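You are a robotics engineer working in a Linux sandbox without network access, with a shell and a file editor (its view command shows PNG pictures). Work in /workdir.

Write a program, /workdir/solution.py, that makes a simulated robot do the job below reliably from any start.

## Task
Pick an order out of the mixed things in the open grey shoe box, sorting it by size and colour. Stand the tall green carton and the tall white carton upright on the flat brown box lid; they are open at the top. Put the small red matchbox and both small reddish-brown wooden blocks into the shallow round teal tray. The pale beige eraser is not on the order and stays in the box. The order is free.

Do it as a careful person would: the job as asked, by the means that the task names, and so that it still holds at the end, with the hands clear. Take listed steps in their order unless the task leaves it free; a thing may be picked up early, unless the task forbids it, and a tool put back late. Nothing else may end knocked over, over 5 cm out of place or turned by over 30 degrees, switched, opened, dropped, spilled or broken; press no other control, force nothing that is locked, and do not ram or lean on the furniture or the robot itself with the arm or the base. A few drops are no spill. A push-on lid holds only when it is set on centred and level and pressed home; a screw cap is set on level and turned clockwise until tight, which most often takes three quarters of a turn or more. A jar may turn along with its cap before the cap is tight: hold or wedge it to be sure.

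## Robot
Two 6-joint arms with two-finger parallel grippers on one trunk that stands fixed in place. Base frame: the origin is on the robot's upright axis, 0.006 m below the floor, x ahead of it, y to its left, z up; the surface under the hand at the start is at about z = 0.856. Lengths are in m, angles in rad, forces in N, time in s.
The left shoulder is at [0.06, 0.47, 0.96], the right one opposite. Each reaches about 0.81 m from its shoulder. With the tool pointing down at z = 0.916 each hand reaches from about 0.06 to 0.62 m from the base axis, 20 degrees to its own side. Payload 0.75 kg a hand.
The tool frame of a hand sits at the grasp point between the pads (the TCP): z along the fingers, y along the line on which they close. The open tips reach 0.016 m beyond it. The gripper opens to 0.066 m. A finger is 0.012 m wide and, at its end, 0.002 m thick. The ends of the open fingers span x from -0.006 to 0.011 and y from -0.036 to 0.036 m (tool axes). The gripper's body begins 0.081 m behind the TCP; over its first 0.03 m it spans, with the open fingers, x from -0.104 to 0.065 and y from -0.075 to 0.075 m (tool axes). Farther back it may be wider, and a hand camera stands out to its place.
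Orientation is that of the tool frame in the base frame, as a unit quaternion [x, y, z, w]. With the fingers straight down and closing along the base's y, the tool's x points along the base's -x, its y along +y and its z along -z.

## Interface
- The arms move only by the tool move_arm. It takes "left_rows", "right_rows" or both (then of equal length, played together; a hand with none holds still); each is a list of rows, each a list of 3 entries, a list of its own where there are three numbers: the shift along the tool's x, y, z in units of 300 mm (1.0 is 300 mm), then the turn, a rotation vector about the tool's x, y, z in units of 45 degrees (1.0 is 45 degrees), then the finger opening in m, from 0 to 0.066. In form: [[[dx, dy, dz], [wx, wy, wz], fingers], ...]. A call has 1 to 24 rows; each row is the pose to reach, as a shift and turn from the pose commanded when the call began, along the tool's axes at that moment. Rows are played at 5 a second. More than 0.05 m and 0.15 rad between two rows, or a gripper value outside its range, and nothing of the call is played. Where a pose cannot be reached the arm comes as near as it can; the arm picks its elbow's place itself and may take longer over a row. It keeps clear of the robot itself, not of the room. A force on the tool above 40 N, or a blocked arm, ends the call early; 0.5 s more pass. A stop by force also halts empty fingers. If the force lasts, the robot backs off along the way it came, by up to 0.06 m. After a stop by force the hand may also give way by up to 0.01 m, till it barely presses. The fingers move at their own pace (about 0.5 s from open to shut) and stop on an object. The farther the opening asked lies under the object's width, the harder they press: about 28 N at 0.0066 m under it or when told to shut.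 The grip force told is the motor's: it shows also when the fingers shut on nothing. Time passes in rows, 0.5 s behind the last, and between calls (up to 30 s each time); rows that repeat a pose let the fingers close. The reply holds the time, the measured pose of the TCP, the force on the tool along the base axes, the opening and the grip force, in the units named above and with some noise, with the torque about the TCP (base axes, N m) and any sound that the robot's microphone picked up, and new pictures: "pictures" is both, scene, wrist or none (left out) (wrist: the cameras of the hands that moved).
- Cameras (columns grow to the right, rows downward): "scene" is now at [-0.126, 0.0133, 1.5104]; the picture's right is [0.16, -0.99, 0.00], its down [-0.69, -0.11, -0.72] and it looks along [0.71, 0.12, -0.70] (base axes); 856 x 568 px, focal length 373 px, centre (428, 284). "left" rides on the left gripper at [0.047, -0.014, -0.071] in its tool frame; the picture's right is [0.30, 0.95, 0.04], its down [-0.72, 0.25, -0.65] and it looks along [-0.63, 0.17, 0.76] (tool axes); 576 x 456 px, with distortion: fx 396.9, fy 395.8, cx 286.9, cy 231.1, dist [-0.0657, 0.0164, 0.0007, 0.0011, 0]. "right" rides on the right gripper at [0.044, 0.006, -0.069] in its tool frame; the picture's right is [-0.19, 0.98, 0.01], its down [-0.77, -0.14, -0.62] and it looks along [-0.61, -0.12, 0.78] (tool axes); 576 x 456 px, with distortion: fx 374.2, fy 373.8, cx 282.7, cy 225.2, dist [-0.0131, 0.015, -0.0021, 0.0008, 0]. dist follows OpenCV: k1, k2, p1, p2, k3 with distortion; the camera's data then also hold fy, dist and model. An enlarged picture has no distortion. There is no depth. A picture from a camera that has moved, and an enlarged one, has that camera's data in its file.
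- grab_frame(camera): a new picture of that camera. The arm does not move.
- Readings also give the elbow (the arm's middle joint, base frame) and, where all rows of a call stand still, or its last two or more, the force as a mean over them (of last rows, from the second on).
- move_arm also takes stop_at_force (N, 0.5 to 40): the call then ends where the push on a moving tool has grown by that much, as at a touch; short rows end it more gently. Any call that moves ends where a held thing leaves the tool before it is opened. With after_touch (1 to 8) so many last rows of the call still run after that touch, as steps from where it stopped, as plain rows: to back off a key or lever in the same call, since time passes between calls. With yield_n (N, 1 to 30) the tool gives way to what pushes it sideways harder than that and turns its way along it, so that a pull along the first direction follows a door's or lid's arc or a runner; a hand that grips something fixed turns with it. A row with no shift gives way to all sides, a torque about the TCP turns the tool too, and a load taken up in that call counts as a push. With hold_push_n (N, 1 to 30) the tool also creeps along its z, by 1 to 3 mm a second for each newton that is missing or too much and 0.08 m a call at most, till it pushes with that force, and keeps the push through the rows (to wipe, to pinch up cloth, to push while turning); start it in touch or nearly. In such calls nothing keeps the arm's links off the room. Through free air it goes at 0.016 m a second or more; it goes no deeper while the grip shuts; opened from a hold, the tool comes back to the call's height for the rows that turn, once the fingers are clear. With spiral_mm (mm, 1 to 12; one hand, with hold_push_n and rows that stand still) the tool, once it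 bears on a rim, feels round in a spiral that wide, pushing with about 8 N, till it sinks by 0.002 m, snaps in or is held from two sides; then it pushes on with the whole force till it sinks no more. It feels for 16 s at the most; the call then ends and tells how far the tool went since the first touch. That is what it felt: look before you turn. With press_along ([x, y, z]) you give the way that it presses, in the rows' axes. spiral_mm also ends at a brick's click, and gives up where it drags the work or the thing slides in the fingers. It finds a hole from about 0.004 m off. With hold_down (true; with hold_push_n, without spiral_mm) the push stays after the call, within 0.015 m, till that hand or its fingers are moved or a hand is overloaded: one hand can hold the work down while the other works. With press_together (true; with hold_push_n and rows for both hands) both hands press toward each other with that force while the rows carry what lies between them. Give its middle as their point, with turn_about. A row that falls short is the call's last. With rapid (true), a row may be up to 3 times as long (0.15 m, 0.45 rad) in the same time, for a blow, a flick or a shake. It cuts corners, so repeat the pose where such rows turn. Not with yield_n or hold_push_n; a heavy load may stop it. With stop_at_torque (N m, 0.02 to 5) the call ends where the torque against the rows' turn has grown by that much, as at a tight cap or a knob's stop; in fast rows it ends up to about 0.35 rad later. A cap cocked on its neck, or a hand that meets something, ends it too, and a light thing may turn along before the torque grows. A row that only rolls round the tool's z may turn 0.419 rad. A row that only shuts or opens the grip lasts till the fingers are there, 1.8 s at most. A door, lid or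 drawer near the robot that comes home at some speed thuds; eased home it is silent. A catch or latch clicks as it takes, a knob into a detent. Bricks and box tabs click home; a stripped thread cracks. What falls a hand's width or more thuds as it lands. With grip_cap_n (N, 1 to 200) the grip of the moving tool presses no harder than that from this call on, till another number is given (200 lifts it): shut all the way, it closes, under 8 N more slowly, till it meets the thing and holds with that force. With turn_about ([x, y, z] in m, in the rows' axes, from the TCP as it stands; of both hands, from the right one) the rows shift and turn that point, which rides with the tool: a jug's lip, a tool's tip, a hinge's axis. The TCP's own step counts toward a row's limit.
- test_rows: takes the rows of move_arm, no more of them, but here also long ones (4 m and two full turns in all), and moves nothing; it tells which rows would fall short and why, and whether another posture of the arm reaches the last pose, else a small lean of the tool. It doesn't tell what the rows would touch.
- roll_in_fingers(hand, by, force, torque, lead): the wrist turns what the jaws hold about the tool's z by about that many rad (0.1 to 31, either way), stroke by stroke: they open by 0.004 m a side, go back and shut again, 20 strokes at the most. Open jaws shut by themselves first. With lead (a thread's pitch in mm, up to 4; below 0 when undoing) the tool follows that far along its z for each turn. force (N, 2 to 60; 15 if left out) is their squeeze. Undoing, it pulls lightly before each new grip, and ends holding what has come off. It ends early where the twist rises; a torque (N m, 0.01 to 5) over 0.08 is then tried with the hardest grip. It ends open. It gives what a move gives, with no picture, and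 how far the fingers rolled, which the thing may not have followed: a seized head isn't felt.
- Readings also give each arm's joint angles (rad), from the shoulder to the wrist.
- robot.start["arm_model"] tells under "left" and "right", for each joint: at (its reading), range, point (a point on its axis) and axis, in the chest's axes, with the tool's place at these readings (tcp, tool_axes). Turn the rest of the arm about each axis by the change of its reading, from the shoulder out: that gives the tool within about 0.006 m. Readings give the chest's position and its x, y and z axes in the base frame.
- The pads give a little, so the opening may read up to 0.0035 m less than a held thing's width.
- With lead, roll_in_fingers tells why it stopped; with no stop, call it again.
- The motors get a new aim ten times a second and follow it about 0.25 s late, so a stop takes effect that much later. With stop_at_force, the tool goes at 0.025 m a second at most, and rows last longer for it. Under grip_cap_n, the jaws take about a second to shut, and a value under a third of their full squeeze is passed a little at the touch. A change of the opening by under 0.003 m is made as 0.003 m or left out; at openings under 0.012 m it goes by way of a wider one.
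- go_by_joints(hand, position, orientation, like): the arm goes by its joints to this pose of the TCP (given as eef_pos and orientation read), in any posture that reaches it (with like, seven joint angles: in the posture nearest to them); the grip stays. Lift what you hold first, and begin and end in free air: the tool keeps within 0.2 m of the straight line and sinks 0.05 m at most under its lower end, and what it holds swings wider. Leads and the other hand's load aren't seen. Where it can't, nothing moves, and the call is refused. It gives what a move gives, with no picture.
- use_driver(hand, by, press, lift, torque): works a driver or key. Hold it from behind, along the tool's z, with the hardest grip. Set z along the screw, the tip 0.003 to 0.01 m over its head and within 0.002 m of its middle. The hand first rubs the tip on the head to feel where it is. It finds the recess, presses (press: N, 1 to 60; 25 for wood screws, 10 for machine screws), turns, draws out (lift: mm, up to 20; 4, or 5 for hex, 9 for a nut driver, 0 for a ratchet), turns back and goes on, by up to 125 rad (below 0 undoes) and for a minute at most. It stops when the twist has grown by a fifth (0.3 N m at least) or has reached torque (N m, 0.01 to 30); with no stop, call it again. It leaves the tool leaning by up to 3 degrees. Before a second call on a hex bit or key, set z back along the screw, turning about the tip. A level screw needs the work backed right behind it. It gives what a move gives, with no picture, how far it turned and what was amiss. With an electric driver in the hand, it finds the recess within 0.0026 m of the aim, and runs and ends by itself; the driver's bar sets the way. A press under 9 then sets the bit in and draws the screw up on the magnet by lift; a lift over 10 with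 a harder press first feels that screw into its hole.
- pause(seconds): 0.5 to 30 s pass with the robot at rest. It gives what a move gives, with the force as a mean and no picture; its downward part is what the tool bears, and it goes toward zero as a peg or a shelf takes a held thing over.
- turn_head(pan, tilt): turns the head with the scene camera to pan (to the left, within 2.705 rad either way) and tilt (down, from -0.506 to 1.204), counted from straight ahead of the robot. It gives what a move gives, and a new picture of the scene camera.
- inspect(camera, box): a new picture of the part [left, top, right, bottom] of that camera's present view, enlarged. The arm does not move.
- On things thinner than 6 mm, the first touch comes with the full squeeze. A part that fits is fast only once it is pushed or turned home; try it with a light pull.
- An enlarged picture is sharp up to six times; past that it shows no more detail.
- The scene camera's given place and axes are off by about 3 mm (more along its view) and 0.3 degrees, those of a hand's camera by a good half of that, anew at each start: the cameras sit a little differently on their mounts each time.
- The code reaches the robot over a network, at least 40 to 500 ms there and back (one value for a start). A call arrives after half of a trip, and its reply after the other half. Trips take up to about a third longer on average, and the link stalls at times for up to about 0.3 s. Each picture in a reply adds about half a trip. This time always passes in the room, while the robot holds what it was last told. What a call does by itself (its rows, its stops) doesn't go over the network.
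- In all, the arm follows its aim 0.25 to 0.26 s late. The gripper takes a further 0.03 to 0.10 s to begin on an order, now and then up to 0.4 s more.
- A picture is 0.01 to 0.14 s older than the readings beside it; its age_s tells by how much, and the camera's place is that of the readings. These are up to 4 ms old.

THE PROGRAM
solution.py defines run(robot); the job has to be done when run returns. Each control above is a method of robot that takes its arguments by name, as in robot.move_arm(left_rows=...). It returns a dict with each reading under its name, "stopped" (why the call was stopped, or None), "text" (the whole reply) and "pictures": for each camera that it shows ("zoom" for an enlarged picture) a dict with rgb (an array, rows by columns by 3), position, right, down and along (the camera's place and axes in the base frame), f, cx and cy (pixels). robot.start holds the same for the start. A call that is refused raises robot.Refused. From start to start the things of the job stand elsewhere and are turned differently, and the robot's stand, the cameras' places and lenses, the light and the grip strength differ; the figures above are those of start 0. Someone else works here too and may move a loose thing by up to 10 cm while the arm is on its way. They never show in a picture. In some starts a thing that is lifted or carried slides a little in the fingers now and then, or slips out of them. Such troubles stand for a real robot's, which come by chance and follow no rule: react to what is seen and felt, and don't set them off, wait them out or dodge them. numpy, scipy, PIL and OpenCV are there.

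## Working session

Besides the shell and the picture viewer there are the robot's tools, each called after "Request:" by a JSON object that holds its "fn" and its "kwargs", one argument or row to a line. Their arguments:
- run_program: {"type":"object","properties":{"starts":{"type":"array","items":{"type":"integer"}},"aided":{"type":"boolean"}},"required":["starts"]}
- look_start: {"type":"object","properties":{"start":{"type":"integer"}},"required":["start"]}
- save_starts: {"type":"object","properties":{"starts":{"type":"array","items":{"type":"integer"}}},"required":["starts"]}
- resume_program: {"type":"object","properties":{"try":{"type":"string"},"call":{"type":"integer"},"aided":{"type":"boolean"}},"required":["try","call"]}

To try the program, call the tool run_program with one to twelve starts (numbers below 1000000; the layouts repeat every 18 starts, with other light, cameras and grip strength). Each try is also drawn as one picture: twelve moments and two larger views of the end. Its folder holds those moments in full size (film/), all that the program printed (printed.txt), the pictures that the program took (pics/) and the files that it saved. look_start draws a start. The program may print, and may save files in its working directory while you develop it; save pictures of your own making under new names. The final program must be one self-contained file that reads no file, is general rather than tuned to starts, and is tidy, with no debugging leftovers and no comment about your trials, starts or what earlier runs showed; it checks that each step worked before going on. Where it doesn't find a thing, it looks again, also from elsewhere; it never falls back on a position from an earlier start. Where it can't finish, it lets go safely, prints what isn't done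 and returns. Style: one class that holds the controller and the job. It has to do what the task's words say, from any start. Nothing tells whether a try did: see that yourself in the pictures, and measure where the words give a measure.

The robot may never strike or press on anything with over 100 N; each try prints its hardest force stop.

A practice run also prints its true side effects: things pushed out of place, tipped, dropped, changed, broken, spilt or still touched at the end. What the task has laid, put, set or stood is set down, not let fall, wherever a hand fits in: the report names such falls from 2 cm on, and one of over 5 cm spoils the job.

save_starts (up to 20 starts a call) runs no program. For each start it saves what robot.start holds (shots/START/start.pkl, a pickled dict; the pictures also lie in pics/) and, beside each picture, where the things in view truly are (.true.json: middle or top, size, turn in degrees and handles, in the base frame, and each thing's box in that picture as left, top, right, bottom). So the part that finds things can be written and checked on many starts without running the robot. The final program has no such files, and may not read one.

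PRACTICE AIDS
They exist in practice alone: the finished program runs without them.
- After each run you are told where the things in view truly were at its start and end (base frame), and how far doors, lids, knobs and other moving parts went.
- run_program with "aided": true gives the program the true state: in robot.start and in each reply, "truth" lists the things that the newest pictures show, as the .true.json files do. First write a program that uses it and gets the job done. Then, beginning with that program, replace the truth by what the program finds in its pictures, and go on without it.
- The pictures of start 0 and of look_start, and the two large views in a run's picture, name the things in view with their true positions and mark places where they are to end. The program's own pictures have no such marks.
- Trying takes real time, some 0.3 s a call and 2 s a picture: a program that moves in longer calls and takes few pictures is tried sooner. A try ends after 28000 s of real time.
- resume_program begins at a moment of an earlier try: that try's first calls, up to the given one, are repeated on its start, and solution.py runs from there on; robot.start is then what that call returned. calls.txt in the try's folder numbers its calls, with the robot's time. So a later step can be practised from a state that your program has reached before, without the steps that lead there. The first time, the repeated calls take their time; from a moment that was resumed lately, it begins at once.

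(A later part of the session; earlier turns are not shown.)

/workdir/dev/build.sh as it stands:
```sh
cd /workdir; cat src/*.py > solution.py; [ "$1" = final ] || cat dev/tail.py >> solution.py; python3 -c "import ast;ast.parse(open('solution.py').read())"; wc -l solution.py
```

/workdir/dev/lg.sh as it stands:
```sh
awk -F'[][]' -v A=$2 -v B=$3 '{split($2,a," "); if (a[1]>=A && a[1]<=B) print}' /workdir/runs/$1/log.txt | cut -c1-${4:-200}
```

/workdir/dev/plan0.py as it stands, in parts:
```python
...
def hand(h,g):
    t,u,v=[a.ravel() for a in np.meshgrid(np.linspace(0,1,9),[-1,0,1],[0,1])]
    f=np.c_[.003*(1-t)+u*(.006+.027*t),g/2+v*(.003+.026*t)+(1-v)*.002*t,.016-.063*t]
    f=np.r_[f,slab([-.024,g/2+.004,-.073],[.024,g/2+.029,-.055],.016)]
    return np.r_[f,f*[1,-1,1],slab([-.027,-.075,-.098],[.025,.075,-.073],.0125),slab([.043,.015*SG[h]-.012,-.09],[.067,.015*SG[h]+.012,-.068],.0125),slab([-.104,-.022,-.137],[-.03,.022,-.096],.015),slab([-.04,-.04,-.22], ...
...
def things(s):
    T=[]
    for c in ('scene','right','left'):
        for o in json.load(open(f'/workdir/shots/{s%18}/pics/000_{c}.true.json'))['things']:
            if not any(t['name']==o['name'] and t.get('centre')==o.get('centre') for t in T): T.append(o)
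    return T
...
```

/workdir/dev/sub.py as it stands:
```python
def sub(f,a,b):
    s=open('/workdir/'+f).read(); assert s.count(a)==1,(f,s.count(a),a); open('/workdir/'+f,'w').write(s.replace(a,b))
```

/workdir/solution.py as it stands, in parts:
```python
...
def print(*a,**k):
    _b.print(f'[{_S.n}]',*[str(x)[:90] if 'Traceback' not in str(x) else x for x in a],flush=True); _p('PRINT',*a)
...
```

View /tmp/m.jpg

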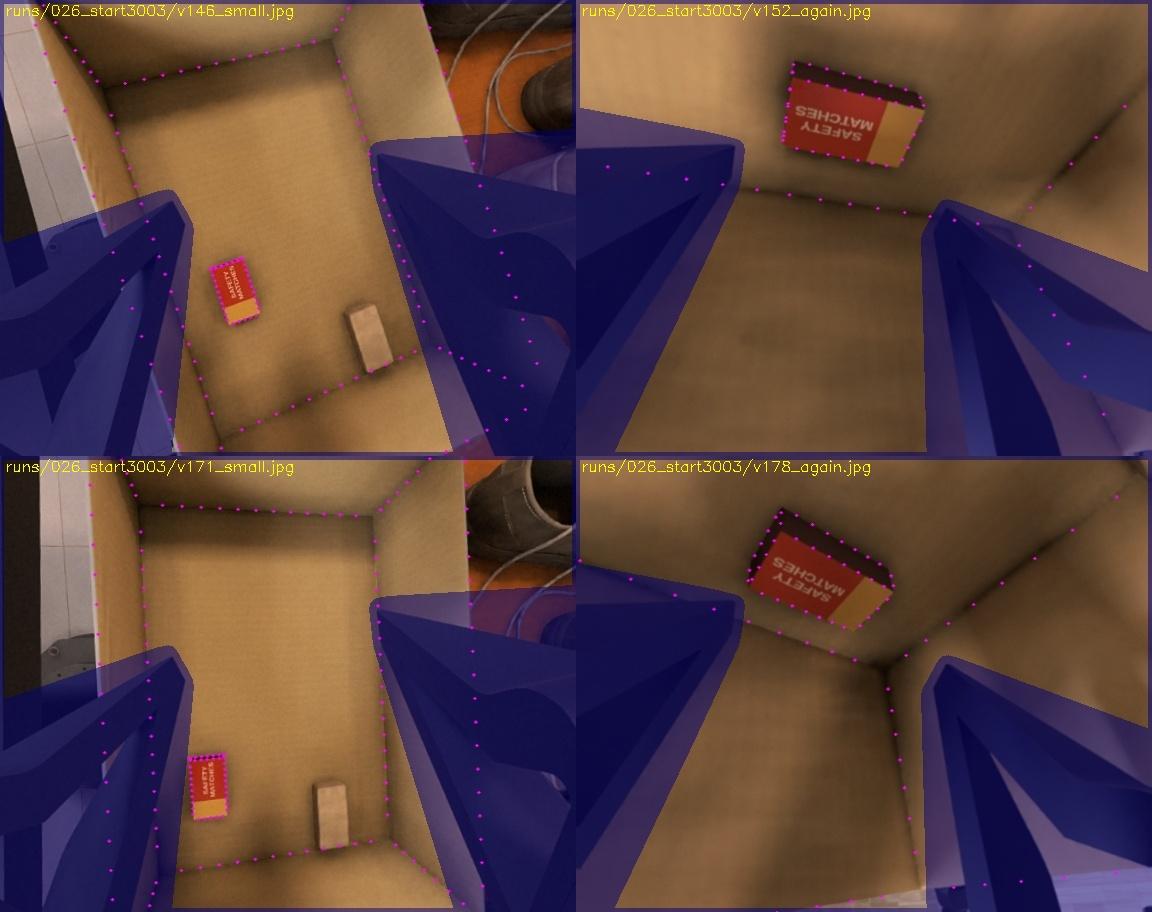

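```bash
cd /workdir && cat src/a_geom.py src/b_things.py
```

```text
"""Picks an order out of a shoe box: two cartons onto the lid, three small things into the tray.

Things are found by fitting their outlines to the edges in the pictures. The shoe box serves as
the landmark by which each hand camera corrects the pose that its arm reports. Grasps are chosen
from a grid of candidates by reach and by the room that is left around the hand.
"""
import contextlib
import functools
import itertools
from types import SimpleNamespace as Record

import cv2
import numpy as np
from scipy.spatial.transform import Rotation

# ---------------------------------------------------------------- the arms

SIDE = {"left": -1, "right": 1}
SHOULDER = {hand: np.array([0.06, -0.47 * side, 0.96]) for hand, side in SIDE.items()}
UPPER_ARM, ELBOW_CRANK, FOREARM, WRIST_TO_TCP = 0.30585, 0.19595, 0.3, 0.19974
TOOL_IN_LINK = np.array([[0.0, 0, 1], [0, 1, 0], [-1, 0, 0]])
DOWN = np.diag([-1.0, 1, -1])
UP = np.array([0.0, 0, 1])
OPEN = 0.066


def turn(axes, *angles):
    """Rotation matrices for turns about the moving axes; the angles may be arrays."""
    angles = np.stack(np.broadcast_arrays(*angles), -1)
    flat = Rotation.from_euler(axes, angles.reshape(-1, len(axes))).as_matrix()
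    return flat.reshape(angles.shape[:-1] + (3, 3))


def spin(vectors):
    """Rotation matrices for rotation vectors."""
    return Rotation.from_rotvec(vectors.reshape(-1, 3)).as_matrix().reshape(vectors.shape + (3,))


def spin_vector(matrix):
    return Rotation.from_matrix(matrix).as_rotvec()


def norm(vectors):
    return np.linalg.norm(vectors, axis=-1)


def unit(vectors):
    return vectors / np.maximum(norm(vectors), 1e-9)[..., None]


def carry(points, position, axes):
    """Points of a frame in the base frame, for one pose of that frame or for many."""
    return points @ np.swapaxes(axes, -1, -2) + np.asarray(position)[..., None, :]


def forward(hand, joints):
    """Position and axes of the tool for one set of joint angles or many."""
    side = SIDE[hand]
    waist, shoulder, elbow, roll, pitch, twist = np.moveaxis(joints, -1, 0)
    upper_arm = turn("ZY", side * waist, shoulder + ELBOW_CRANK)
    forearm = turn("ZYX", side * waist, shoulder + elbow - np.pi / 2, side * roll)
    link = forearm @ turn("YX", pitch, side * twist)
    tcp = UPPER_ARM * upper_arm[..., 2] + FOREARM * forearm[..., 0] + WRIST_TO_TCP * link[..., 0]
    return SHOULDER[hand] + tcp, link @ TOOL_IN_LINK


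def inverse(hand, position, axes):
    """Joint angles for one tool pose or many; beyond its reach the arm comes out straight."""
    side = SIDE[hand]
    wrist = position - WRIST_TO_TCP * axes[..., 2] - SHOULDER[hand]
    heading = np.arctan2(wrist[..., 1], wrist[..., 0])
    cosine = (norm(wrist) ** 2 - UPPER_ARM ** 2 - FOREARM ** 2) / (2 * UPPER_ARM * FOREARM)
    bend = np.arccos(np.clip(cosine, -1, 1))
    lean = (np.arctan2(norm(wrist[..., :2]), wrist[..., 2])
            - np.arctan2(FOREARM * np.sin(bend), UPPER_ARM + FOREARM * np.cos(bend)))
    rest = np.swapaxes(turn("ZY", heading, lean + bend - np.pi / 2), -1, -2) @ axes @ TOOL_IN_LINK.T
    return np.stack([side * heading, lean - ELBOW_CRANK, bend + ELBOW_CRANK,
                     side * np.arctan2(rest[..., 1, 0], -rest[..., 2, 0]),
                     np.arccos(np.clip(rest[..., 0, 0], -1, 1)),
                     side * np.arctan2(rest[..., 0, 1], rest[..., 0, 2])], -1)


def error_slopes(hand, joints):
    """Shift and turn of the tool for an error in each joint's zero and in the place of the arm."""
    positions, axes = forward(hand, joints + np.r_[np.zeros((1, 6)), 1e-4 * np.eye(6)])
    steps = np.c_[positions[1:] - positions[0], spin_vector(axes[1:] @ axes[0].T)]
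    return np.c_[steps.T / 1e-4, np.eye(6, 3)]


# ---------------------------------------------------------------- the things

HOLDERS = ("box", "lid", "tray")
CARTONS = ("green carton", "white carton")
SMALL, SMALL_COUNT = ("matchbox", "block"), 3
WALL, FLOOR = 0.003, 0.004
USUAL_SIZE = {
    "box": (0.2205, 0.3205, 0.12), "lid": (0.209, 0.309, 0.0355), "tray": (0.208, 0.208, 0.021),
    "green carton": (0.121, 0.056, 0.191), "white carton": (0.115, 0.0482, 0.17),
    "matchbox": (0.053, 0.03, 0.014), "block": (0.05, 0.03, 0.02), "eraser": (0.055, 0.028, 0.02)}
# A carton bulges between its corners, and above its shoulder the flaps lean in toward the mouth.
CARTON_SHOULDER = (0.985, 0.937, 0.86)
CARTON_MOUTH = {"green carton": (0.92, 0.805, 1.015), "white carton": (0.88, 0.71, 1.012)}


def new_thing(name, position, yaw=0.0, size=None):
    """A thing with the middle of its foot at `position`."""
    return Record(name=name, position=np.array(position, float), axes=turn("Z", yaw),
                  size=np.array(USUAL_SIZE[name] if size is None else size, float), match=0.0)


def changed(record, **fields):
    return Record(**{**vars(record), **fields})


def yaw_of(thing):
    return np.arctan2(thing.axes[..., 1, 0], thing.axes[..., 0, 0])


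def displacement(thing, other):
    """How far a thing lies from another pose of itself, a turn counted at its ends."""
    skew = 0 if thing.name == "tray" else abs(np.sin(yaw_of(thing) - yaw_of(other)))
    return norm(thing.position - other.position) + skew * thing.size[0] / 2


def ordered(things):
    """Those of the small things that are on the order."""
    return [thing for thing in things if thing.name in SMALL]


def top_of(thing):
    return thing.position[2] + thing.size[2]


def within(thing, points):
    """Points in a thing's own frame."""
    return (points - thing.position) @ thing.axes


def grid(*ranges):
    return np.array(list(itertools.product(*ranges)), float)


def ring(along, across, height):
    return np.array([[along, across, 2 * height], [-along, across, 2 * height],
                     [-along, -across, 2 * height], [along, -across, 2 * height]]) / 2


def points_of(thing, shares):
    """Points that are given as shares of a thing's size, in the base frame."""
    return carry(shares * thing.size, thing.position, thing.axes)


def corners(thing):
    return points_of(thing, np.r_[ring(1, 1, 0), ring(1, 1, 1)])


def margin(holder, points):
    """How far points lie inside the outline of the box, the lid or the tray, seen from above."""
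    local = within(holder, points)[..., :2]
    if holder.name == "tray":
        return holder.size[0] / 2 - norm(local)
    return (holder.size[:2] / 2 - abs(local)).min(-1)


def on_table(points, things):
    """Which points lie outside the box, the lid and the tray, seen from above."""
    return np.all([margin(thing, points) < -0.005 for thing in things if thing.name in HOLDERS], axis=0)


def solids(*things):
    """The cuboids that make up things, each as middle, axes and half size."""
    cuboids = []
    for thing in things:
        length, width, height = thing.size
        parts = [([0, 0, height / 2], thing.size)]
        if thing.name == "box":
            parts = [([way * (length - WALL) / 2, 0, height / 2], [WALL, width, height]) for way in (1, -1)]
            parts += [([0, way * (width - WALL) / 2, height / 2], [length, WALL, height]) for way in (1, -1)]
        elif thing.name == "tray":
            parts = []
        elif thing.name in CARTONS:
            parts = [([0, 0, 0.46 * height], thing.size * [1, 1, 0.92]),
                     ([0, 0, height / 2], thing.size * CARTON_MOUTH[thing.name])]
        cuboids += [(thing.position + thing.axes @ at, thing.axes, np.array(size) / 2) for at, size in parts]
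    return cuboids


def beyond(*offsets):
    """Distance from a body, given the offsets from its faces; below zero inside it."""
    outside = np.sqrt(sum(np.maximum(offset, 0) ** 2 for offset in offsets))
    return outside + np.minimum(functools.reduce(np.maximum, offsets), 0)


def gaps(points, cuboids):
    """Distance of each point from the nearest of the cuboids."""
    result = np.ones(points.shape[:-1])
    for middle, axes, half in cuboids:
        result = np.minimum(result, beyond(*np.moveaxis(abs((points - middle) @ axes) - half, -1, 0)))
    return result


def hidden(eye, points, cuboids):
    """Which points have one of the cuboids between them and the eye."""
    result = np.zeros(len(points), bool)
    reach = 1 - 0.004 / norm(points - eye)
    for middle, axes, half in cuboids:
        start, run = (eye - middle) @ axes, (points - eye) @ axes + 1e-12
        near, far = np.sort([(-half + 0.0005 - start) / run, (half - 0.0005 - start) / run], axis=0)
        result |= np.maximum(near.max(-1), 0) < np.minimum(far.min(-1), reach)
    return result


def facing(thing, eye):
    """Which of the four sides of a thing are turned toward the eye."""
    x, y, _ = within(thing, eye) / thing.size
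    return np.array([y, -x, -y, x]) > 0.5


def outline(thing, eye, count):
    """About `count` strokes along the edges that a thing shows: point pairs, as shares of its size."""
    size, seen = thing.size, facing(thing, eye)
    foot, shoulder, top, lines = ring(1, 1, 0), ring(1, 1, 1), ring(1, 1, 1), []
    if thing.name == "tray":
        angles = np.linspace(0, 2 * np.pi, count + 1)
        rim = np.c_[np.cos(angles) / 2, np.sin(angles) / 2, np.ones(count + 1)]
        rim[(rim * (within(thing, eye) / size - rim))[:, :2].sum(-1) > 0, 2] = 0.2
        lines = list(zip(rim, rim[1:]))
    else:
        if thing.name == "box":
            top -= np.sign(top) * WALL / size * np.c_[seen[[3, 1, 1, 3]], seen[[0, 0, 2, 2]], [0] * 4]
            floor = ring(*(1 - 2 * WALL / size[:2]), FLOOR / size[2])
            lines += list(zip(floor, floor + 0.95 * UP)) + list(zip(floor, np.roll(floor, 1, axis=0)))
        elif thing.name in CARTONS:
            shoulder, top = ring(*CARTON_SHOULDER), ring(*CARTON_MOUTH[thing.name])
            foot = shoulder * [1, 1, 0]
        for side in range(4):
            lines.append((top[side], top[side - 3]))
            if seen[side]:
                lines.append((foot[side], foot[side - 3]))
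            if seen[side] or seen[side - 1]:
                lines.append((foot[side], shoulder[side]))
    lengths = np.array([norm((end - start) * size) for start, end in lines])
    strokes = []
    for (start, end), number in zip(lines, np.maximum(1, np.rint(count * lengths / lengths.sum()))):
        shares = (np.arange(number)[:, None] + [0.5, 0.55]) / number
        strokes.append(start + (0.05 + 0.9 * shares.reshape(-1, 1)) * (end - start))
    return np.concatenate(strokes)


def patches(thing, eye):
    """Points at which a thing shows its own colour, as shares of its size."""
    steps = np.linspace(-0.4, 0.4, 5)
    top = grid(steps, steps, [1]) * ([0.8, 0.8, 0.2] if thing.name == "tray" else 1)
    if thing.name not in ("box", "lid") + CARTONS:
        return top
    foot = ring(0.97, 0.92, 0) if thing.name in CARTONS else ring(1, 1, 0)
    heights = (0.82, 0.87, 0.92) if thing.name in CARTONS else (0.3, 0.6, 0.85)
    sides = [foot[side] + (0.5 + step) * (foot[side - 3] - foot[side]) + height * UP
             for side in np.flatnonzero(facing(thing, eye)) for step, height in grid(steps, heights)]
    return np.reshape(sides + list(top) * (thing.name == "lid"), (-1, 3))
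```

```bash
cd /workdir && cat src/c_vision.py src/d_find.py
```

```text
# ---------------------------------------------------------------- pictures

EDGE_BINS = 16


def make_view(picture):
    """A picture without distortion, as brightness and two hues, with maps of its edges."""
    rgb, f = picture["rgb"], picture["f"]
    centre = np.array([picture["cx"], picture["cy"]]) - 0.5
    if picture.get("dist") is not None:
        lens = np.array([[f, 0, centre[0]], [0, picture.get("fy", f), centre[1]], [0, 0, 1]])
        ideal = np.array([[f, 0, centre[0]], [0, f, centre[1]], [0, 0, 1]])
        maps = cv2.initUndistortRectifyMap(lens, np.array(picture["dist"], float), None, ideal,
                                           rgb.shape[1::-1], cv2.CV_32FC1)
        rgb = cv2.remap(rgb, *maps, cv2.INTER_LINEAR, borderMode=cv2.BORDER_REPLICATE)
    red, green, blue = cv2.split(np.log(cv2.GaussianBlur(rgb.astype(np.float32), (0, 0), 1.5) + 8))
    lab = cv2.cvtColor(cv2.GaussianBlur(rgb.astype(np.float32) / 255, (0, 0), 0.9), cv2.COLOR_RGB2Lab)
    lab *= np.float32([1, 1.5, 1.5]) / (cv2.blur(lab[..., 0], (15, 15)) + 30)[..., None]
    axes = Rotation.from_matrix(np.c_[picture["right"], picture["down"], picture["along"]])
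    usable = np.zeros(rgb.shape[:2], np.uint8)
    usable[4:-4, 4:-4] = 1
    return Record(rgb=rgb, lab=lab, colour=np.dstack([(red + green + blue) / 3, red - green, green - blue]),
                  f=f, centre=centre, eye=np.array(picture["position"], float), axes=axes.as_matrix(),
                  usable=usable, edge_gap=edge_gaps(lab), masks={})


def edge_gaps(lab):
    """For each direction, how far each pixel is from the nearest edge that runs that way, in thirds."""
    dx, dy = (cv2.Sobel(lab, cv2.CV_32F, a, 1 - a) / 8 for a in (1, 0))
    xx, yy, xy = (dx * dx).sum(-1), (dy * dy).sum(-1), (dx * dy).sum(-1)
    across = np.arctan2(2 * xy, xx - yy) / 2
    strength = 1e4 * np.sqrt(np.hypot(2 * xy, xx - yy))
    least = max(70.0, 2.5 * float(np.percentile(strength, 30)))
    edges = cv2.Canny((strength * np.cos(across)).astype(np.int16),
                      (strength * np.sin(across)).astype(np.int16), least, 2 * least, L2gradient=True)
    bins = (across / np.pi + 0.5) * EDGE_BINS
    maps = []
    for index in range(EDGE_BINS):
        alike = abs((bins - index + EDGE_BINS / 2) % EDGE_BINS - EDGE_BINS / 2) < 1.3
        distances = cv2.distanceTransform(np.uint8(~(alike & (edges > 0))), cv2.DIST_L2, 3)
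        maps.append(cv2.convertScaleAbs(distances, alpha=3))
    return np.array(maps)


def project(view, points, eye=None, axes=None):
    """Pixels of points, for the view's own camera pose or for other poses of that camera."""
    eye, axes = (view.eye, view.axes) if eye is None else (eye, axes)
    local = (points - eye[..., None, :]) @ axes
    return local[..., :2] / np.maximum(local[..., 2:], 1e-3) * view.f + view.centre


def unproject(view, pixels, height):
    """Where the rays through these pixels reach a height."""
    rays = np.c_[(np.atleast_2d(pixels) - view.centre) / view.f, np.ones(np.size(pixels) // 2)]
    rays = rays @ view.axes.T
    return view.eye + rays * (height - view.eye[2]) / np.minimum(rays[:, 2:], -1e-3)


def cells(view, pixels):
    """Row and column indices of pixels, held inside the picture."""
    rows, columns = view.usable.shape
    return (np.clip(pixels[..., 1] + 0.5, 0, rows - 1).astype(int),
            np.clip(pixels[..., 0] + 0.5, 0, columns - 1).astype(int))


def shows(view, points):
    """Which points lie in the usable part of a picture."""
    return view.usable[cells(view, project(view, points))] > 0


def silhouette(view, points, grown=0):
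    """Mask of the convex outline of those points that lie before the camera, grown by some pixels."""
    mask = np.zeros_like(view.usable)
    points = points[(points - view.eye) @ view.axes[:, 2] > 0.004]
    if len(points):
        hull = cv2.convexHull(np.int32(np.rint(project(view, points))))
        cv2.fillConvexPoly(mask, hull, 1)
        cv2.polylines(mask, [hull], True, 1, 1 + 2 * grown)
    return mask > 0


def edge_score(view, strokes, tolerance):
    """Share of the strokes (pairs of pixels along a model's edges) that lie on like edges."""
    start, run = strokes[..., 0::2, :], strokes[..., 1::2, :] - strokes[..., 0::2, :]
    bins = np.rint(np.arctan2(run[..., 1], run[..., 0]) / np.pi * EDGE_BINS).astype(int) % EDGE_BINS
    at = cells(view, start)
    match = 1 / (1 + (view.edge_gap[(bins,) + at] / (3.0 * tolerance)) ** 2)
    return np.where(view.usable[at], match, 0.3).sum(-1) / max(match.shape[-1], 10)


def stroke_slopes(draw, guess):
    """Pixels and normals of the strokes, and how each parameter shifts them along the normals."""
    strokes = draw(guess + np.r_[np.zeros((1, len(guess))), 1e-3 * np.eye(len(guess))])
    start, run = strokes[:, 0::2], strokes[0, 1::2] - strokes[0, 0::2]
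    normals = unit(run[:, ::-1] * [1, -1])
    return start[0], normals, ((start[1:] - start[0]) * normals).sum(-1).T / 1e-3


def nearest_edges(view, pixels, normals, radius):
    """Offset along each normal to the best edge within the radius, and how clear that edge is."""
    offsets = np.arange(-radius - 1.5, radius + 1.6, 0.5)
    across = pixels[:, None] + offsets[:, None] * normals[:, None]
    profile = sum(cv2.remap(view.lab, np.float32(across + step * normals[:, None, ::-1] * [1, -1]), None,
                            cv2.INTER_LINEAR, borderMode=cv2.BORDER_REPLICATE) for step in (-2, 0, 2))
    slope = norm(profile[:, 4:] - profile[:, :-4]) / 6
    before, middle, after, offsets = slope[:, :-2], slope[:, 1:-1], slope[:, 2:], offsets[3:-3]
    peaks = middle * ((middle >= before) & (middle > after))
    best = np.arange(len(pixels)), (peaks / (1 + (offsets / radius) ** 2)).argmax(1)
    shift = 0.25 * (after - before)[best] / np.maximum((2 * middle - before - after)[best], 1e-6)
    clear = np.clip(peaks[best] / 0.02, 0, 1) ** 2 * view.usable[cells(view, pixels)]
    return offsets[best[1]] + np.clip(shift, -0.5, 0.5), clear


def polish(sketches, guess):
    """Pulls the strokes onto the nearest edges; gives the parameters and their covariance."""
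    for radius in (4, 3, 3, 2, 2):
        parts = []
        for view, draw in sketches:
            pixels, normals, slopes = stroke_slopes(draw, guess)
            parts.append((slopes, *nearest_edges(view, pixels, normals, radius)))
        slopes, offsets, clear = (np.concatenate(column) for column in zip(*parts))
        step = np.zeros(len(guess))
        for _ in range(3):
            weights = 0.25 * clear / (1 + ((offsets - slopes @ step) / (0.4 * radius)) ** 2)
            covariance = np.linalg.inv(slopes.T @ (slopes * weights[:, None]) + np.eye(len(guess)))
            step = covariance @ (slopes.T @ (weights * offsets) - guess)
        guess = guess + step
    return guess, covariance


def fit(sketches, tries):
    """The best values of six parameters, each scaled to be about -1 to 1 beforehand.

    Each sketch is a view and a function that draws the strokes in it for rows of parameters.
    """
    def score(rows, tolerance):
        edges = [edge_score(view, draw(rows), tolerance) for view, draw in sketches]
        return np.mean(edges, axis=0) - 0.004 * (rows ** 2).sum(-1)

    random = np.random.default_rng(0)
    slopes = np.concatenate([stroke_slopes(draw, np.zeros(6))[2] for _, draw in sketches])
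    metric = slopes.T @ slopes / len(slopes)
    rows = np.r_[np.zeros((1, 6)), random.normal(size=(tries, 6))]
    scale = np.clip(np.sqrt(np.trace(metric)) / 3, 3, 24)
    while True:
        ranked = rows[np.argsort(-score(rows, max(0.6 * scale, 1.5)))[:400]]
        kept = []
        while len(ranked) and len(kept) < 16:
            kept.append(ranked[0])
            apart = ranked - ranked[0]
            ranked = ranked[((apart @ metric) * apart).sum(-1) > scale ** 2]
        if scale < 2:
            break
        spread = np.linalg.cholesky(np.linalg.inv(4 * np.eye(6) + 3 * metric / scale ** 2))
        around = np.repeat(kept, 70, axis=0)
        rows = np.r_[kept, around + random.normal(size=around.shape) @ spread.T]
        scale *= 0.72
    polished = [polish(sketches, row) for row in kept[:5]]
    return polished[score(np.array([row for row, _ in polished]), 1.5).argmax()]


# ---------------------------------------------------------------- finding things

# The least and the most brightness, redness and yellowness of each thing, as logarithms.
COLOURS = {
    "box": ((4.3, -0.2, -0.25), (6, 0.15, 0.2)), "lid": ((3.3, 0.16, 0.13), (5.3, 0.56, 0.6)),
    "tray": ((3.3, -3, -0.3), (6, -0.5, 0.35)), "green carton": ((3, -3, 0.36), (6, -0.15, 3)),
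    "white carton": ((4.7, -0.15, -0.2), (6, 0.12, 0.22))}
SEEN, WELL_SEEN = 0.6, 0.72
SMALL_DOUBT, CARTON_DOUBT = (0.001, 0.037, 0.015), (0.001, 0.04, 0.035)


def coloured(view, name):
    """Mask of the pixels that have the colour of a thing."""
    if name not in view.masks:
        low, high = COLOURS[name]
        view.masks[name] = ((view.colour > low) & (view.colour < high)).all(-1)
    return view.masks[name]


def in_sight(view, thing, shares, others, group=1):
    """Those of a thing's points, or groups of points, that no thing hides."""
    cuboids = solids(*others) + (solids(thing) if thing.name == "box" else [])
    return shares[np.repeat(~hidden(view.eye, points_of(thing, shares[::group]), cuboids), group)]


def strokes_of(view, thing, others, count):
    return in_sight(view, thing, outline(thing, view.eye, count), others, 2)


def likeness(view, thing, strokes, spots, tolerance):
    """How well a picture bears out one pose of a thing or many, from 0 to 1, by edges and colour."""
    at = cells(view, project(view, points_of(thing, spots)))
    colour = (np.where(view.usable[at], coloured(view, thing.name)[at], 0.5).sum(-1) + 0.5) / (len(spots) + 1)
    distance = np.median(norm(thing.position + thing.size[2] * UP - view.eye))
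    edges = edge_score(view, project(view, points_of(thing, strokes)), max(1.5, tolerance * view.f / distance))
    return (2 * edges + colour) / 3


def match_of(view, thing, others):
    spots = in_sight(view, thing, patches(thing, view.eye), others)
    return likeness(view, thing, strokes_of(view, thing, others, 120), spots, 0.0013)


def refine(views, thing, others, doubt=(0.001, 0.003, 0.003)):
    """A thing fitted to some pictures; in doubt are also its level, its scale and how slender it is."""
    step = min(0.008, thing.size.max() / 16)
    ray = thing.position + thing.size[2] * UP - views[0].eye

    def varied(rows):
        x, y, yaw, rise, scale, stretch = np.moveaxis(rows * [step, step, 0.08, *doubt], -1, 0)[..., None]
        slide = (rise + (scale + stretch) * thing.size[2]) * ray / ray[2] * [1, 1, 0]
        return changed(thing, position=thing.position + np.concatenate([x, y, rise], -1) + slide,
                       axes=turn("Z", yaw_of(thing) + yaw[..., 0]),
                       size=thing.size * (1 + scale + stretch * [-1, -1, 1])[..., None, :])

    def sketch(view, strokes):
        return view, lambda rows: project(view, points_of(varied(rows), strokes))

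    outlines = [strokes_of(view, thing, others, 150 if thing.size.max() > 0.1 else 50) for view in views]
    outlines = [strokes[np.repeat(shows(view, points_of(thing, strokes[::2])), 2)]
                for view, strokes in zip(views, outlines)]
    sketches = [sketch(view, strokes) for view, strokes in zip(views, outlines) if len(strokes) > 20]
    if not sketches:
        return changed(thing, match=0.0)
    result = varied(fit(sketches, 800)[0])
    result.size = result.size[0]
    result.match = match_of(views[0], result, others) * has_room(result, others)
    return result


def has_room(thing, others):
    """Whether a thing, in one pose or many, stands clear of the others."""
    spine = np.c_[[-0.25, 0, 0.25], np.zeros(3), np.full(3, 0.5)]
    return gaps(points_of(thing, spine), solids(*others)).min(-1) > 0.35 * thing.size.min()


def search(view, thing, places, others, count):
    """The likeliest poses of a thing that stands on one of the places, turned any way."""
    places = places[shows(view, places + thing.size[2] * UP)]
    if not len(places):
        return []
    step = thing.size[:2].max() / 16
    walls = [other for other in others if other.name == "box" and thing.name in CARTONS]
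    poses = []
    for yaw in [0] if thing.name == "tray" else np.arange(-0.5, 0.5, 1 / 24) * np.pi:
        trials = changed(thing, position=places, axes=turn("Z", yaw))
        model = changed(trials, position=places.mean(0))
        scores = likeness(view, trials, strokes_of(view, model, walls, 60), patches(model, view.eye), 0.6 * step)
        poses.append(np.c_[places, np.full(len(places), yaw), scores][has_room(trials, others)])
    poses, found = np.concatenate(poses), []
    while len(poses) and len(found) < count:
        best = poses[poses[:, 4].argmax()]
        found.append(changed(thing, position=best[:3], axes=turn("Z", best[3])))
        poses = poses[(norm(poses[:, :2] - best[:2]) > 3 * step) | (abs(np.sin(poses[:, 3] - best[3])) > 0.4)]
    return found


def places_around(middle, reach, thing):
    """A level grid of places within reach (along x and y) of the middle, fine enough for a thing."""
    step = thing.size[:2].max() / 16
    return middle + grid(*[np.arange(-span, span, step) for span in reach], [0])


def best_of(things):
    return max(things, key=lambda thing: thing.match)


def find(view, thing, places, others, **doubt):
    """The best fit of a thing on one of the places; its match tells whether it is there."""
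    guesses = search(view, thing, places, others, 3)
    return best_of([changed(thing, match=0.0)] + [refine([view], guess, others, **doubt) for guess in guesses])


def mark_small(view, ground, is_table):
    """Sets the colours of the small things apart from that of the ground on which they lie."""
    usual = np.median(view.colour[cells(view, project(view, ground))], axis=0)
    light, red, yellow = np.moveaxis(view.colour - usual, -1, 0)
    reddish = (red - 0.3 * np.minimum(yellow, 0) > 0.085) & (view.colour[..., 1] > 0.1)
    if is_table:
        # The table is as red as the blocks, so there the outline has to tell.
        reddish = 0.68 * (view.colour[..., 1] > 0.3)
    view.masks.update(dict.fromkeys(SMALL, reddish), eraser=(red < -0.03) & (light > 0.1))


def sorted_by_colour(view, thing, others):
    """A small thing refitted as the matchbox if its top has two colours, and otherwise as a block."""
    steps = np.linspace(-0.36, 0.36, 9)
    _, red, yellow = view.colour[cells(view, project(view, points_of(thing, grid(steps, steps / 2, [1]))))].T
    name = "matchbox" if np.ptp(np.percentile(red - yellow, [8, 92])) > 0.22 else "block"
    if name == thing.name or thing.size[2] > thing.size[1]:
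        return thing
    height = USUAL_SIZE[name][2]
    top = unproject(view, project(view, points_of(thing, UP[None])), thing.position[2] + height)[0]
    other = new_thing(name, top - height * UP, yaw_of(thing))
    return changed(refine([view], other, others, SMALL_DOUBT), match=thing.match)


def find_small(view, places, others, names=SMALL, most=SMALL_COUNT):
    """The small things that lie on these places, on whichever face."""
    tops = places + 0.017 * UP
    open_to_view = shows(view, tops) & ~hidden(view.eye, tops, solids(*others))
    places, tops, found = places[open_to_view], tops[open_to_view], []
    if len(places) < 30:
        return found
    mark_small(view, places, on_table(places[0], others))
    width = max(2, int(0.006 * view.f / np.median(norm(tops - view.eye))))
    core = cv2.erode((coloured(view, names[0]) > 0) & view.usable, np.ones((width, width)))
    while len(found) < most:
        for thing in others + found:
            if thing.size.max() < 0.1:
                core[silhouette(view, corners(thing), width // 2)] = 0
        near = cv2.dilate(core, np.ones((4 * width, 4 * width))) > 0
        spots, best = places[near[cells(view, project(view, tops))]], None
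        for face in ([0, 1, 2], [0, 2, 1], [1, 2, 0]):
            shapes = [new_thing(name, places[0], size=np.array(USUAL_SIZE[name])[face]) for name in names]
            fitted = best_of(find(view, shape, spots, others + found, doubt=SMALL_DOUBT) for shape in shapes)
            if best is None or fitted.match > max(best.match + 0.08, WELL_SEEN):
                best = fitted
            if best.match > WELL_SEEN:
                break
        if best.match < SEEN:
            break
        found.append(sorted_by_colour(view, best, others + found) if best.name in SMALL else best)
    return found


def find_again(view, thing, others):
    """A thing as a close view shows it: in its place, unless it fits clearly better nearby."""
    places = places_around(thing.position, (0.06, 0.06), thing)
    if thing.name in SMALL:
        shown = shows(view, places)
        mark_small(view, places[shown] if shown.any() else places, on_table(thing.position, others))
    else:
        # In the hand's shadow a carton's colour tells nothing.
        view.masks[thing.name] = np.full(view.usable.shape, 0.5)
    seen, rival = refine([view], thing, others), find(view, thing, places, others)
    return rival if rival.match > seen.match + 0.08 else seen


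def align(view, pivot, covariance, landmarks, others):
    """Shifts a hand's camera, and turns it about the pivot, until the landmarks fit its picture.

    Gives the view so moved, that shift and turn, their covariance, and how well the edges fit.
    """
    strokes = np.concatenate([
        points_of(thing, strokes_of(view, thing, [other for other in landmarks + others if other is not thing],
                                    int(500 * thing.size[:2].mean()))) for thing in landmarks])
    strokes = strokes[np.repeat((abs(project(view, strokes[::2]) - view.centre) < view.centre + 20).all(-1), 2)]
    if shows(view, strokes[::2]).sum() < 15:
        return view, np.zeros(6), covariance, 0.0
    spread = np.linalg.cholesky(covariance)

    def camera(rows):
        steps = rows @ spread.T
        turns = spin(steps[..., 3:])
        return pivot + steps[..., :3] + turns @ (view.eye - pivot), turns @ view.axes

    values, rest = fit([(view, lambda rows: project(view, strokes, *camera(rows)))], 3000)
    moved = changed(view, **dict(zip(("eye", "axes"), camera(values))))
    strokes = strokes[np.repeat(shows(moved, strokes[::2]), 2)]
    return moved, spread @ values, spread @ rest @ spread.T, edge_score(moved, project(moved, strokes), 1.5)
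```

```bash
cd /workdir && grep -H "Setback" runs/0{1,2}*/printed.txt | sed 's#runs/##; s#/printed.txt##' | grep -E "slip|slid|lags|moved|where it was|missed" | cut -c1-130 | awk '{print}' | head -90
```

```text
010_start6:[161] Setback: the block is not where it was
011_start13:[19] Setback: the green carton is not where it was
011_start13:[157] Setback: the matchbox is not where it was
011_start13:[166] Setback: the matchbox is not where it was
011_start13:[175] Setback: the matchbox is not where it was
011_start13:[184] Setback: the matchbox is not where it was
011_start16:[143] Setback: the block is not where it was
011_start5:[85] Setback: the block is not where it was
011_start6:[107] Setback: the block is not where it was
012_start17:[95] Setback: move_arm was refused: row 1 steps farther than a row can; nothing moved
012_start17:[228] Setback: the matchbox is not where it was
012_start2:[120] Setback: the fingers have missed the matchbox
012_start3:[65] Setback: move_arm was refused: row 1 steps farther than a row can; nothing moved
015_start80:[122] Setback: the matchbox is not where it was
015_start80:[168] Setback: the matchbox is not where it was
015_start80:[178] Setback: the matchbox is not where it was
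015_start84:[118] Setback: the block is not where it was
016_start77:[195] Setback: the matchbox is not where it was
016_start77:[225] Setback: the matchbox is not where it was
016_start77:[258] Setback: the matchbox is not where it was
016_start77:[290] Setback: the matchbox is not where it was
016_start77:[320] Setback: the matchbox is not where it was
016_start77:[350] Setback: the matchbox is not where it was
016_start77:[381] Setback: the matchbox is not where it was
016_start77:[412] Setback: the matchbox is not where it was
016_start81:[196] Setback: the block is not where it was
016_start81:[229] Setback: the block is not where it was
016_start81:[262] Setback: the block is not where it was
016_start81:[296] Setback: the block is not where it was
016_start81:[327] Setback: the block is not where it was
016_start81:[359] Setback: the block is not where it was
016_start81:[392] Setback: the block is not where it was
016_start81:[424] Setback: the block is not where it was
016_start82:[335] Setback: the block is not where it was
016_start82:[393] Setback: the block is not where it was
016_start82:[420] Setback: the matchbox is not where it was
017_start72:[87] Setback: the matchbox is not where it was
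018_start1010:[118] Setback: the matchbox is not where it was
018_start1014:[163] Setback: the fingers have missed the block
018_start1015:[119] Setback: the matchbox is not where it was
018_start1016:[124] Setback: the matchbox is not where it was
018_start1016:[176] Setback: the fingers have missed the matchbox
018_start1018:[154] Setback: the matchbox is not where it was
018_start1019:[117] Setback: the block is not where it was
018_start1022:[193] Setback: the matchbox is not where it was
019_start1016:[32] Setback: the matchbox is not where it was
019_start1016:[49] Setback: move_arm was refused: row 1 steps farther than a row can; nothing moved
019_start1016:[49] Setback: move_arm was refused: row 1 steps farther than a row can; nothing moved
019_start1016:[52] Setback: move_arm was refused: row 1 steps farther than a row can; nothing moved
019_start1016:[52] Setback: move_arm was refused: row 1 steps farther than a row can; nothing moved
023_start2001:[164] Setback: the block is not where it was
023_start2009:[163] Setback: the block is not where it was
023_start2013:[90] Setback: the block is not where it was
023_start2015:[41] Setback: move_arm was refused: row 1 steps farther than a row can; nothing moved
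023_start2015:[62] Setback: the green carton has slipped out of the fingers
023_start2015:[68] Setback: the green carton is not where it was
023_start2015:[228] Setback: the fingers have missed the block
023_start2033:[40] Setback: move_arm was refused: row 1 steps farther than a row can; nothing moved
023_start2033:[94] Setback: the block is not where it was
024_start2015:[42] Setback: move_arm was refused: row 1 steps farther than a row can; nothing moved
024_start2015:[70] Setback: move_arm was refused: row 1 steps farther than a row can; nothing moved
024_start2015:[99] Setback: move_arm was refused: row 1 steps farther than a row can; nothing moved
024_start2015:[146] Setback: move_arm was refused: row 1 steps farther than a row can; nothing moved
024_start2015:[298] Setback: move_arm was refused: row 1 steps farther than a row can; nothing moved
024_start2015:[328] Setback: move_arm was refused: row 1 steps farther than a row can; nothing moved
024_start2015:[337] Setback: the green carton is not where it was
024_start2015:[346] Setback: the green carton is not where it was
024_start2015:[355] Setback: the green carton is not where it was
024_start2030:[65] Setback: the green carton is not where it was
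025_start2006:[38] Setback: the green carton has slid down in the fingers
025_start82:[107] Setback: the white carton has slid down in the fingers
026_start2030:[151] Setback: the block is not where it was
026_start3000:[120] Setback: the block is not where it was
026_start3003:[162] Setback: the fingers have missed the matchbox
026_start3009:[153] Setback: the block is not where it was
026_start3010:[119] Setback: the block is not where it was
```

```bash
cd /workdir && bash dev/lg.sh 026_start2014 84 110 170
```

```text
[ 86 216]   align [ -4   0   3   5 -10  -7] 0.80
[ 86 216] again white carton[374  22 856] y14 s[110  46 161] m0.79 shift [2 1 0]
[ 87 219]   l [ 365   20 1055] lag [0 0 2] F [-7 18 -4] M 0.15 w 66
[ 88 221]   l [ 366   21 1038] lag [ 1  1 -1] F [-1  2  3] M -0.1 w 66
[ 89 222]   l [ 365   21 1021] lag [ 1  2 -2] F [ 1 -4  6] M -0.3 w 66
[ 90 224]   l [ 365   21 1006] lag [ 0  2 -2] F [-1  0  5] M -0.31 w 66
[ 91 226]   l [365  20 992] lag [ 0  1 -1] F [ 1 -3  6] M -0.32 w 66
[ 92 228]   l [364  20 975] lag [ 0  0 -3] F [0 3 4] M -0.33 w 66
[ 93 230]   fingers left 0 0.0446 23.1
[ 94 233]   l [ 363   22 1010] lag [ 0  0 -1] F [  2  -2 -14] M 0.28 w 45
[ 95 236]   l [ 345   48 1149] lag [ 1 -1  0] F [  4  -3 -11] M 0.14 w 45
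[ 96 239]   l [ 364  191 1143] lag [ 0 -1 -1] F [  8 -17   2] M -0.3 w 45
[ 97 239] around False 0.80 0.84 0.83 0.60 0.74
[ 98 244]   l [ 364  192 1035] lag [0 0 0] F [-1 -2  3] M -0.24 w 45
[ 99 244] around False 0.82 0.80 0.83 0.46 0.74
[100 247]   l [ 364  192 1029] lag [0 0 8] F [-2 -5 13] M -0.46 w 45
[102 250]   fingers left 0.066 0.0655 0.1
[103 253]   l [ 365  192 1117] lag [ 1  0 -3] F [ 2 -2 -8] M 0.27 w 66
[107 267] anchor left [ 2  0 -6] 
[108 267] around False 0.81 0.84 0.84 0.74 0.73
[109 267] around False 0.82 0.83 0.83 0.74 0.73
[110 267] small:
```

```bash
cd /workdir && python - <<'EOF'
import sys; sys.path.insert(0,'dev')
from sub import sub
sub('src/a_geom.py','''from a grid of candidates by reach and by the room that is left around the hand.
''','''from a grid of candidates by reach and by the room that is left around the hand; a thing that is
hard to deliver is first moved within the box. Each move is planned from a new look at the things.
''')
EOF
bash dev/build.sh final; python -m pyflakes solution.py 2>&1 | head; awk 'length>120' solution.py | wc -l; python - <<'EOF'
import re,ast
s=open('/workdir/solution.py').read(); t=ast.parse(s)
names=set()
for n in ast.walk(t):
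    if isinstance(n,ast.FunctionDef): names.add(n.name)
for n in t.body:
    if isinstance(n,ast.Assign):
        for x in ast.walk(n.targets[0]):
            if isinstance(x,ast.Name): names.add(x.id)
print([n for n in names if len(re.findall(r'\b'+n+r'\b',s))<2])
for f in ast.walk(t):
    if isinstance(f,ast.FunctionDef):
        st={x.id for x in ast.walk(f) if isinstance(x,ast.Name) and isinstance(x.ctx,ast.Store)}|{a.arg for a in f.args.args}
        ld={x.id for x in ast.walk(f) if isinstance(x,ast.Name) and isinstance(x.ctx,ast.Load)}
        if st-ld-{'_','self'}: print(f.name,st-ld)
EOF
grep -n -B3 -A2 "^# -----" solution.py | cut -c1-90; bash dev/build.sh
```

```text
1646 solution.py
python3.13: No module named pyflakes
0
['__init__']
14-import numpy as np
15-from scipy.spatial.transform import Rotation
16-
17:# ---------------------------------------------------------------- the arms
18-
19-SIDE = {"left": -1, "right": 1}
--
88-    return np.c_[steps.T / 1e-4, np.eye(6, 3)]
89-
90-
91:# ---------------------------------------------------------------- the things
92-
93-HOLDERS = ("box", "lid", "tray")
--
262-
263-
264-
265:# ---------------------------------------------------------------- pictures
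266-
267-EDGE_BINS = 16
--
423-    return polished[score(np.array([row for row, _ in polished]), 1.5).argmax()]
424-
425-
426:# ---------------------------------------------------------------- finding things
427-
428-# The least and the most brightness, redness and yellowness of each thing, as logarith
--
626-    return moved, spread @ values, spread @ rest @ spread.T, edge_score(moved, project
627-
628-
629:# ---------------------------------------------------------------- planning
630-
631-PINCH = np.array([0.003, 0.0, 0.01])
--
1000-    return plan_move(thing, grasps, tray, spots, costs, top_of(box) + HEADROOM, other
1001-
1002-
1003:# ---------------------------------------------------------------- the controller and
1004-
1005-# How far each joint gives for each metre of the tool's lever, and how much more unde
1711 solution.py
```

```bash
cd /workdir && python - <<'EOF'
p='src/b_things.py'; s=open(p).read().rstrip('\n')+'\n\n'; open(p,'w').write(s)
EOF
bash dev/build.sh; sed -n 258,266p solution.py | cut -c1-100; sed -n 1,8p solution.py; cp solution.py dev/solution_027.py
```

```text
1710 solution.py
    heights = (0.82, 0.87, 0.92) if thing.name in CARTONS else (0.3, 0.6, 0.85)
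    sides = [foot[side] + (0.5 + step) * (foot[side - 3] - foot[side]) + height * UP
             for side in np.flatnonzero(facing(thing, eye)) for step, height in grid(steps, heights)
    return np.reshape(sides + list(top) * (thing.name == "lid"), (-1, 3))


# ---------------------------------------------------------------- pictures

EDGE_BINS = 16
"""Picks an order out of a shoe box: two cartons onto the lid, three small things into the tray.

Things are found by fitting their outlines to the edges in the pictures. The shoe box serves as
the landmark by which each hand camera corrects the pose that its arm reports. Grasps are chosen
from a grid of candidates by reach and by the room that is left around the hand; a thing that is
hard to deliver is first moved within the box. Each move is planned from a new look at the things.
"""
import contextlib
```

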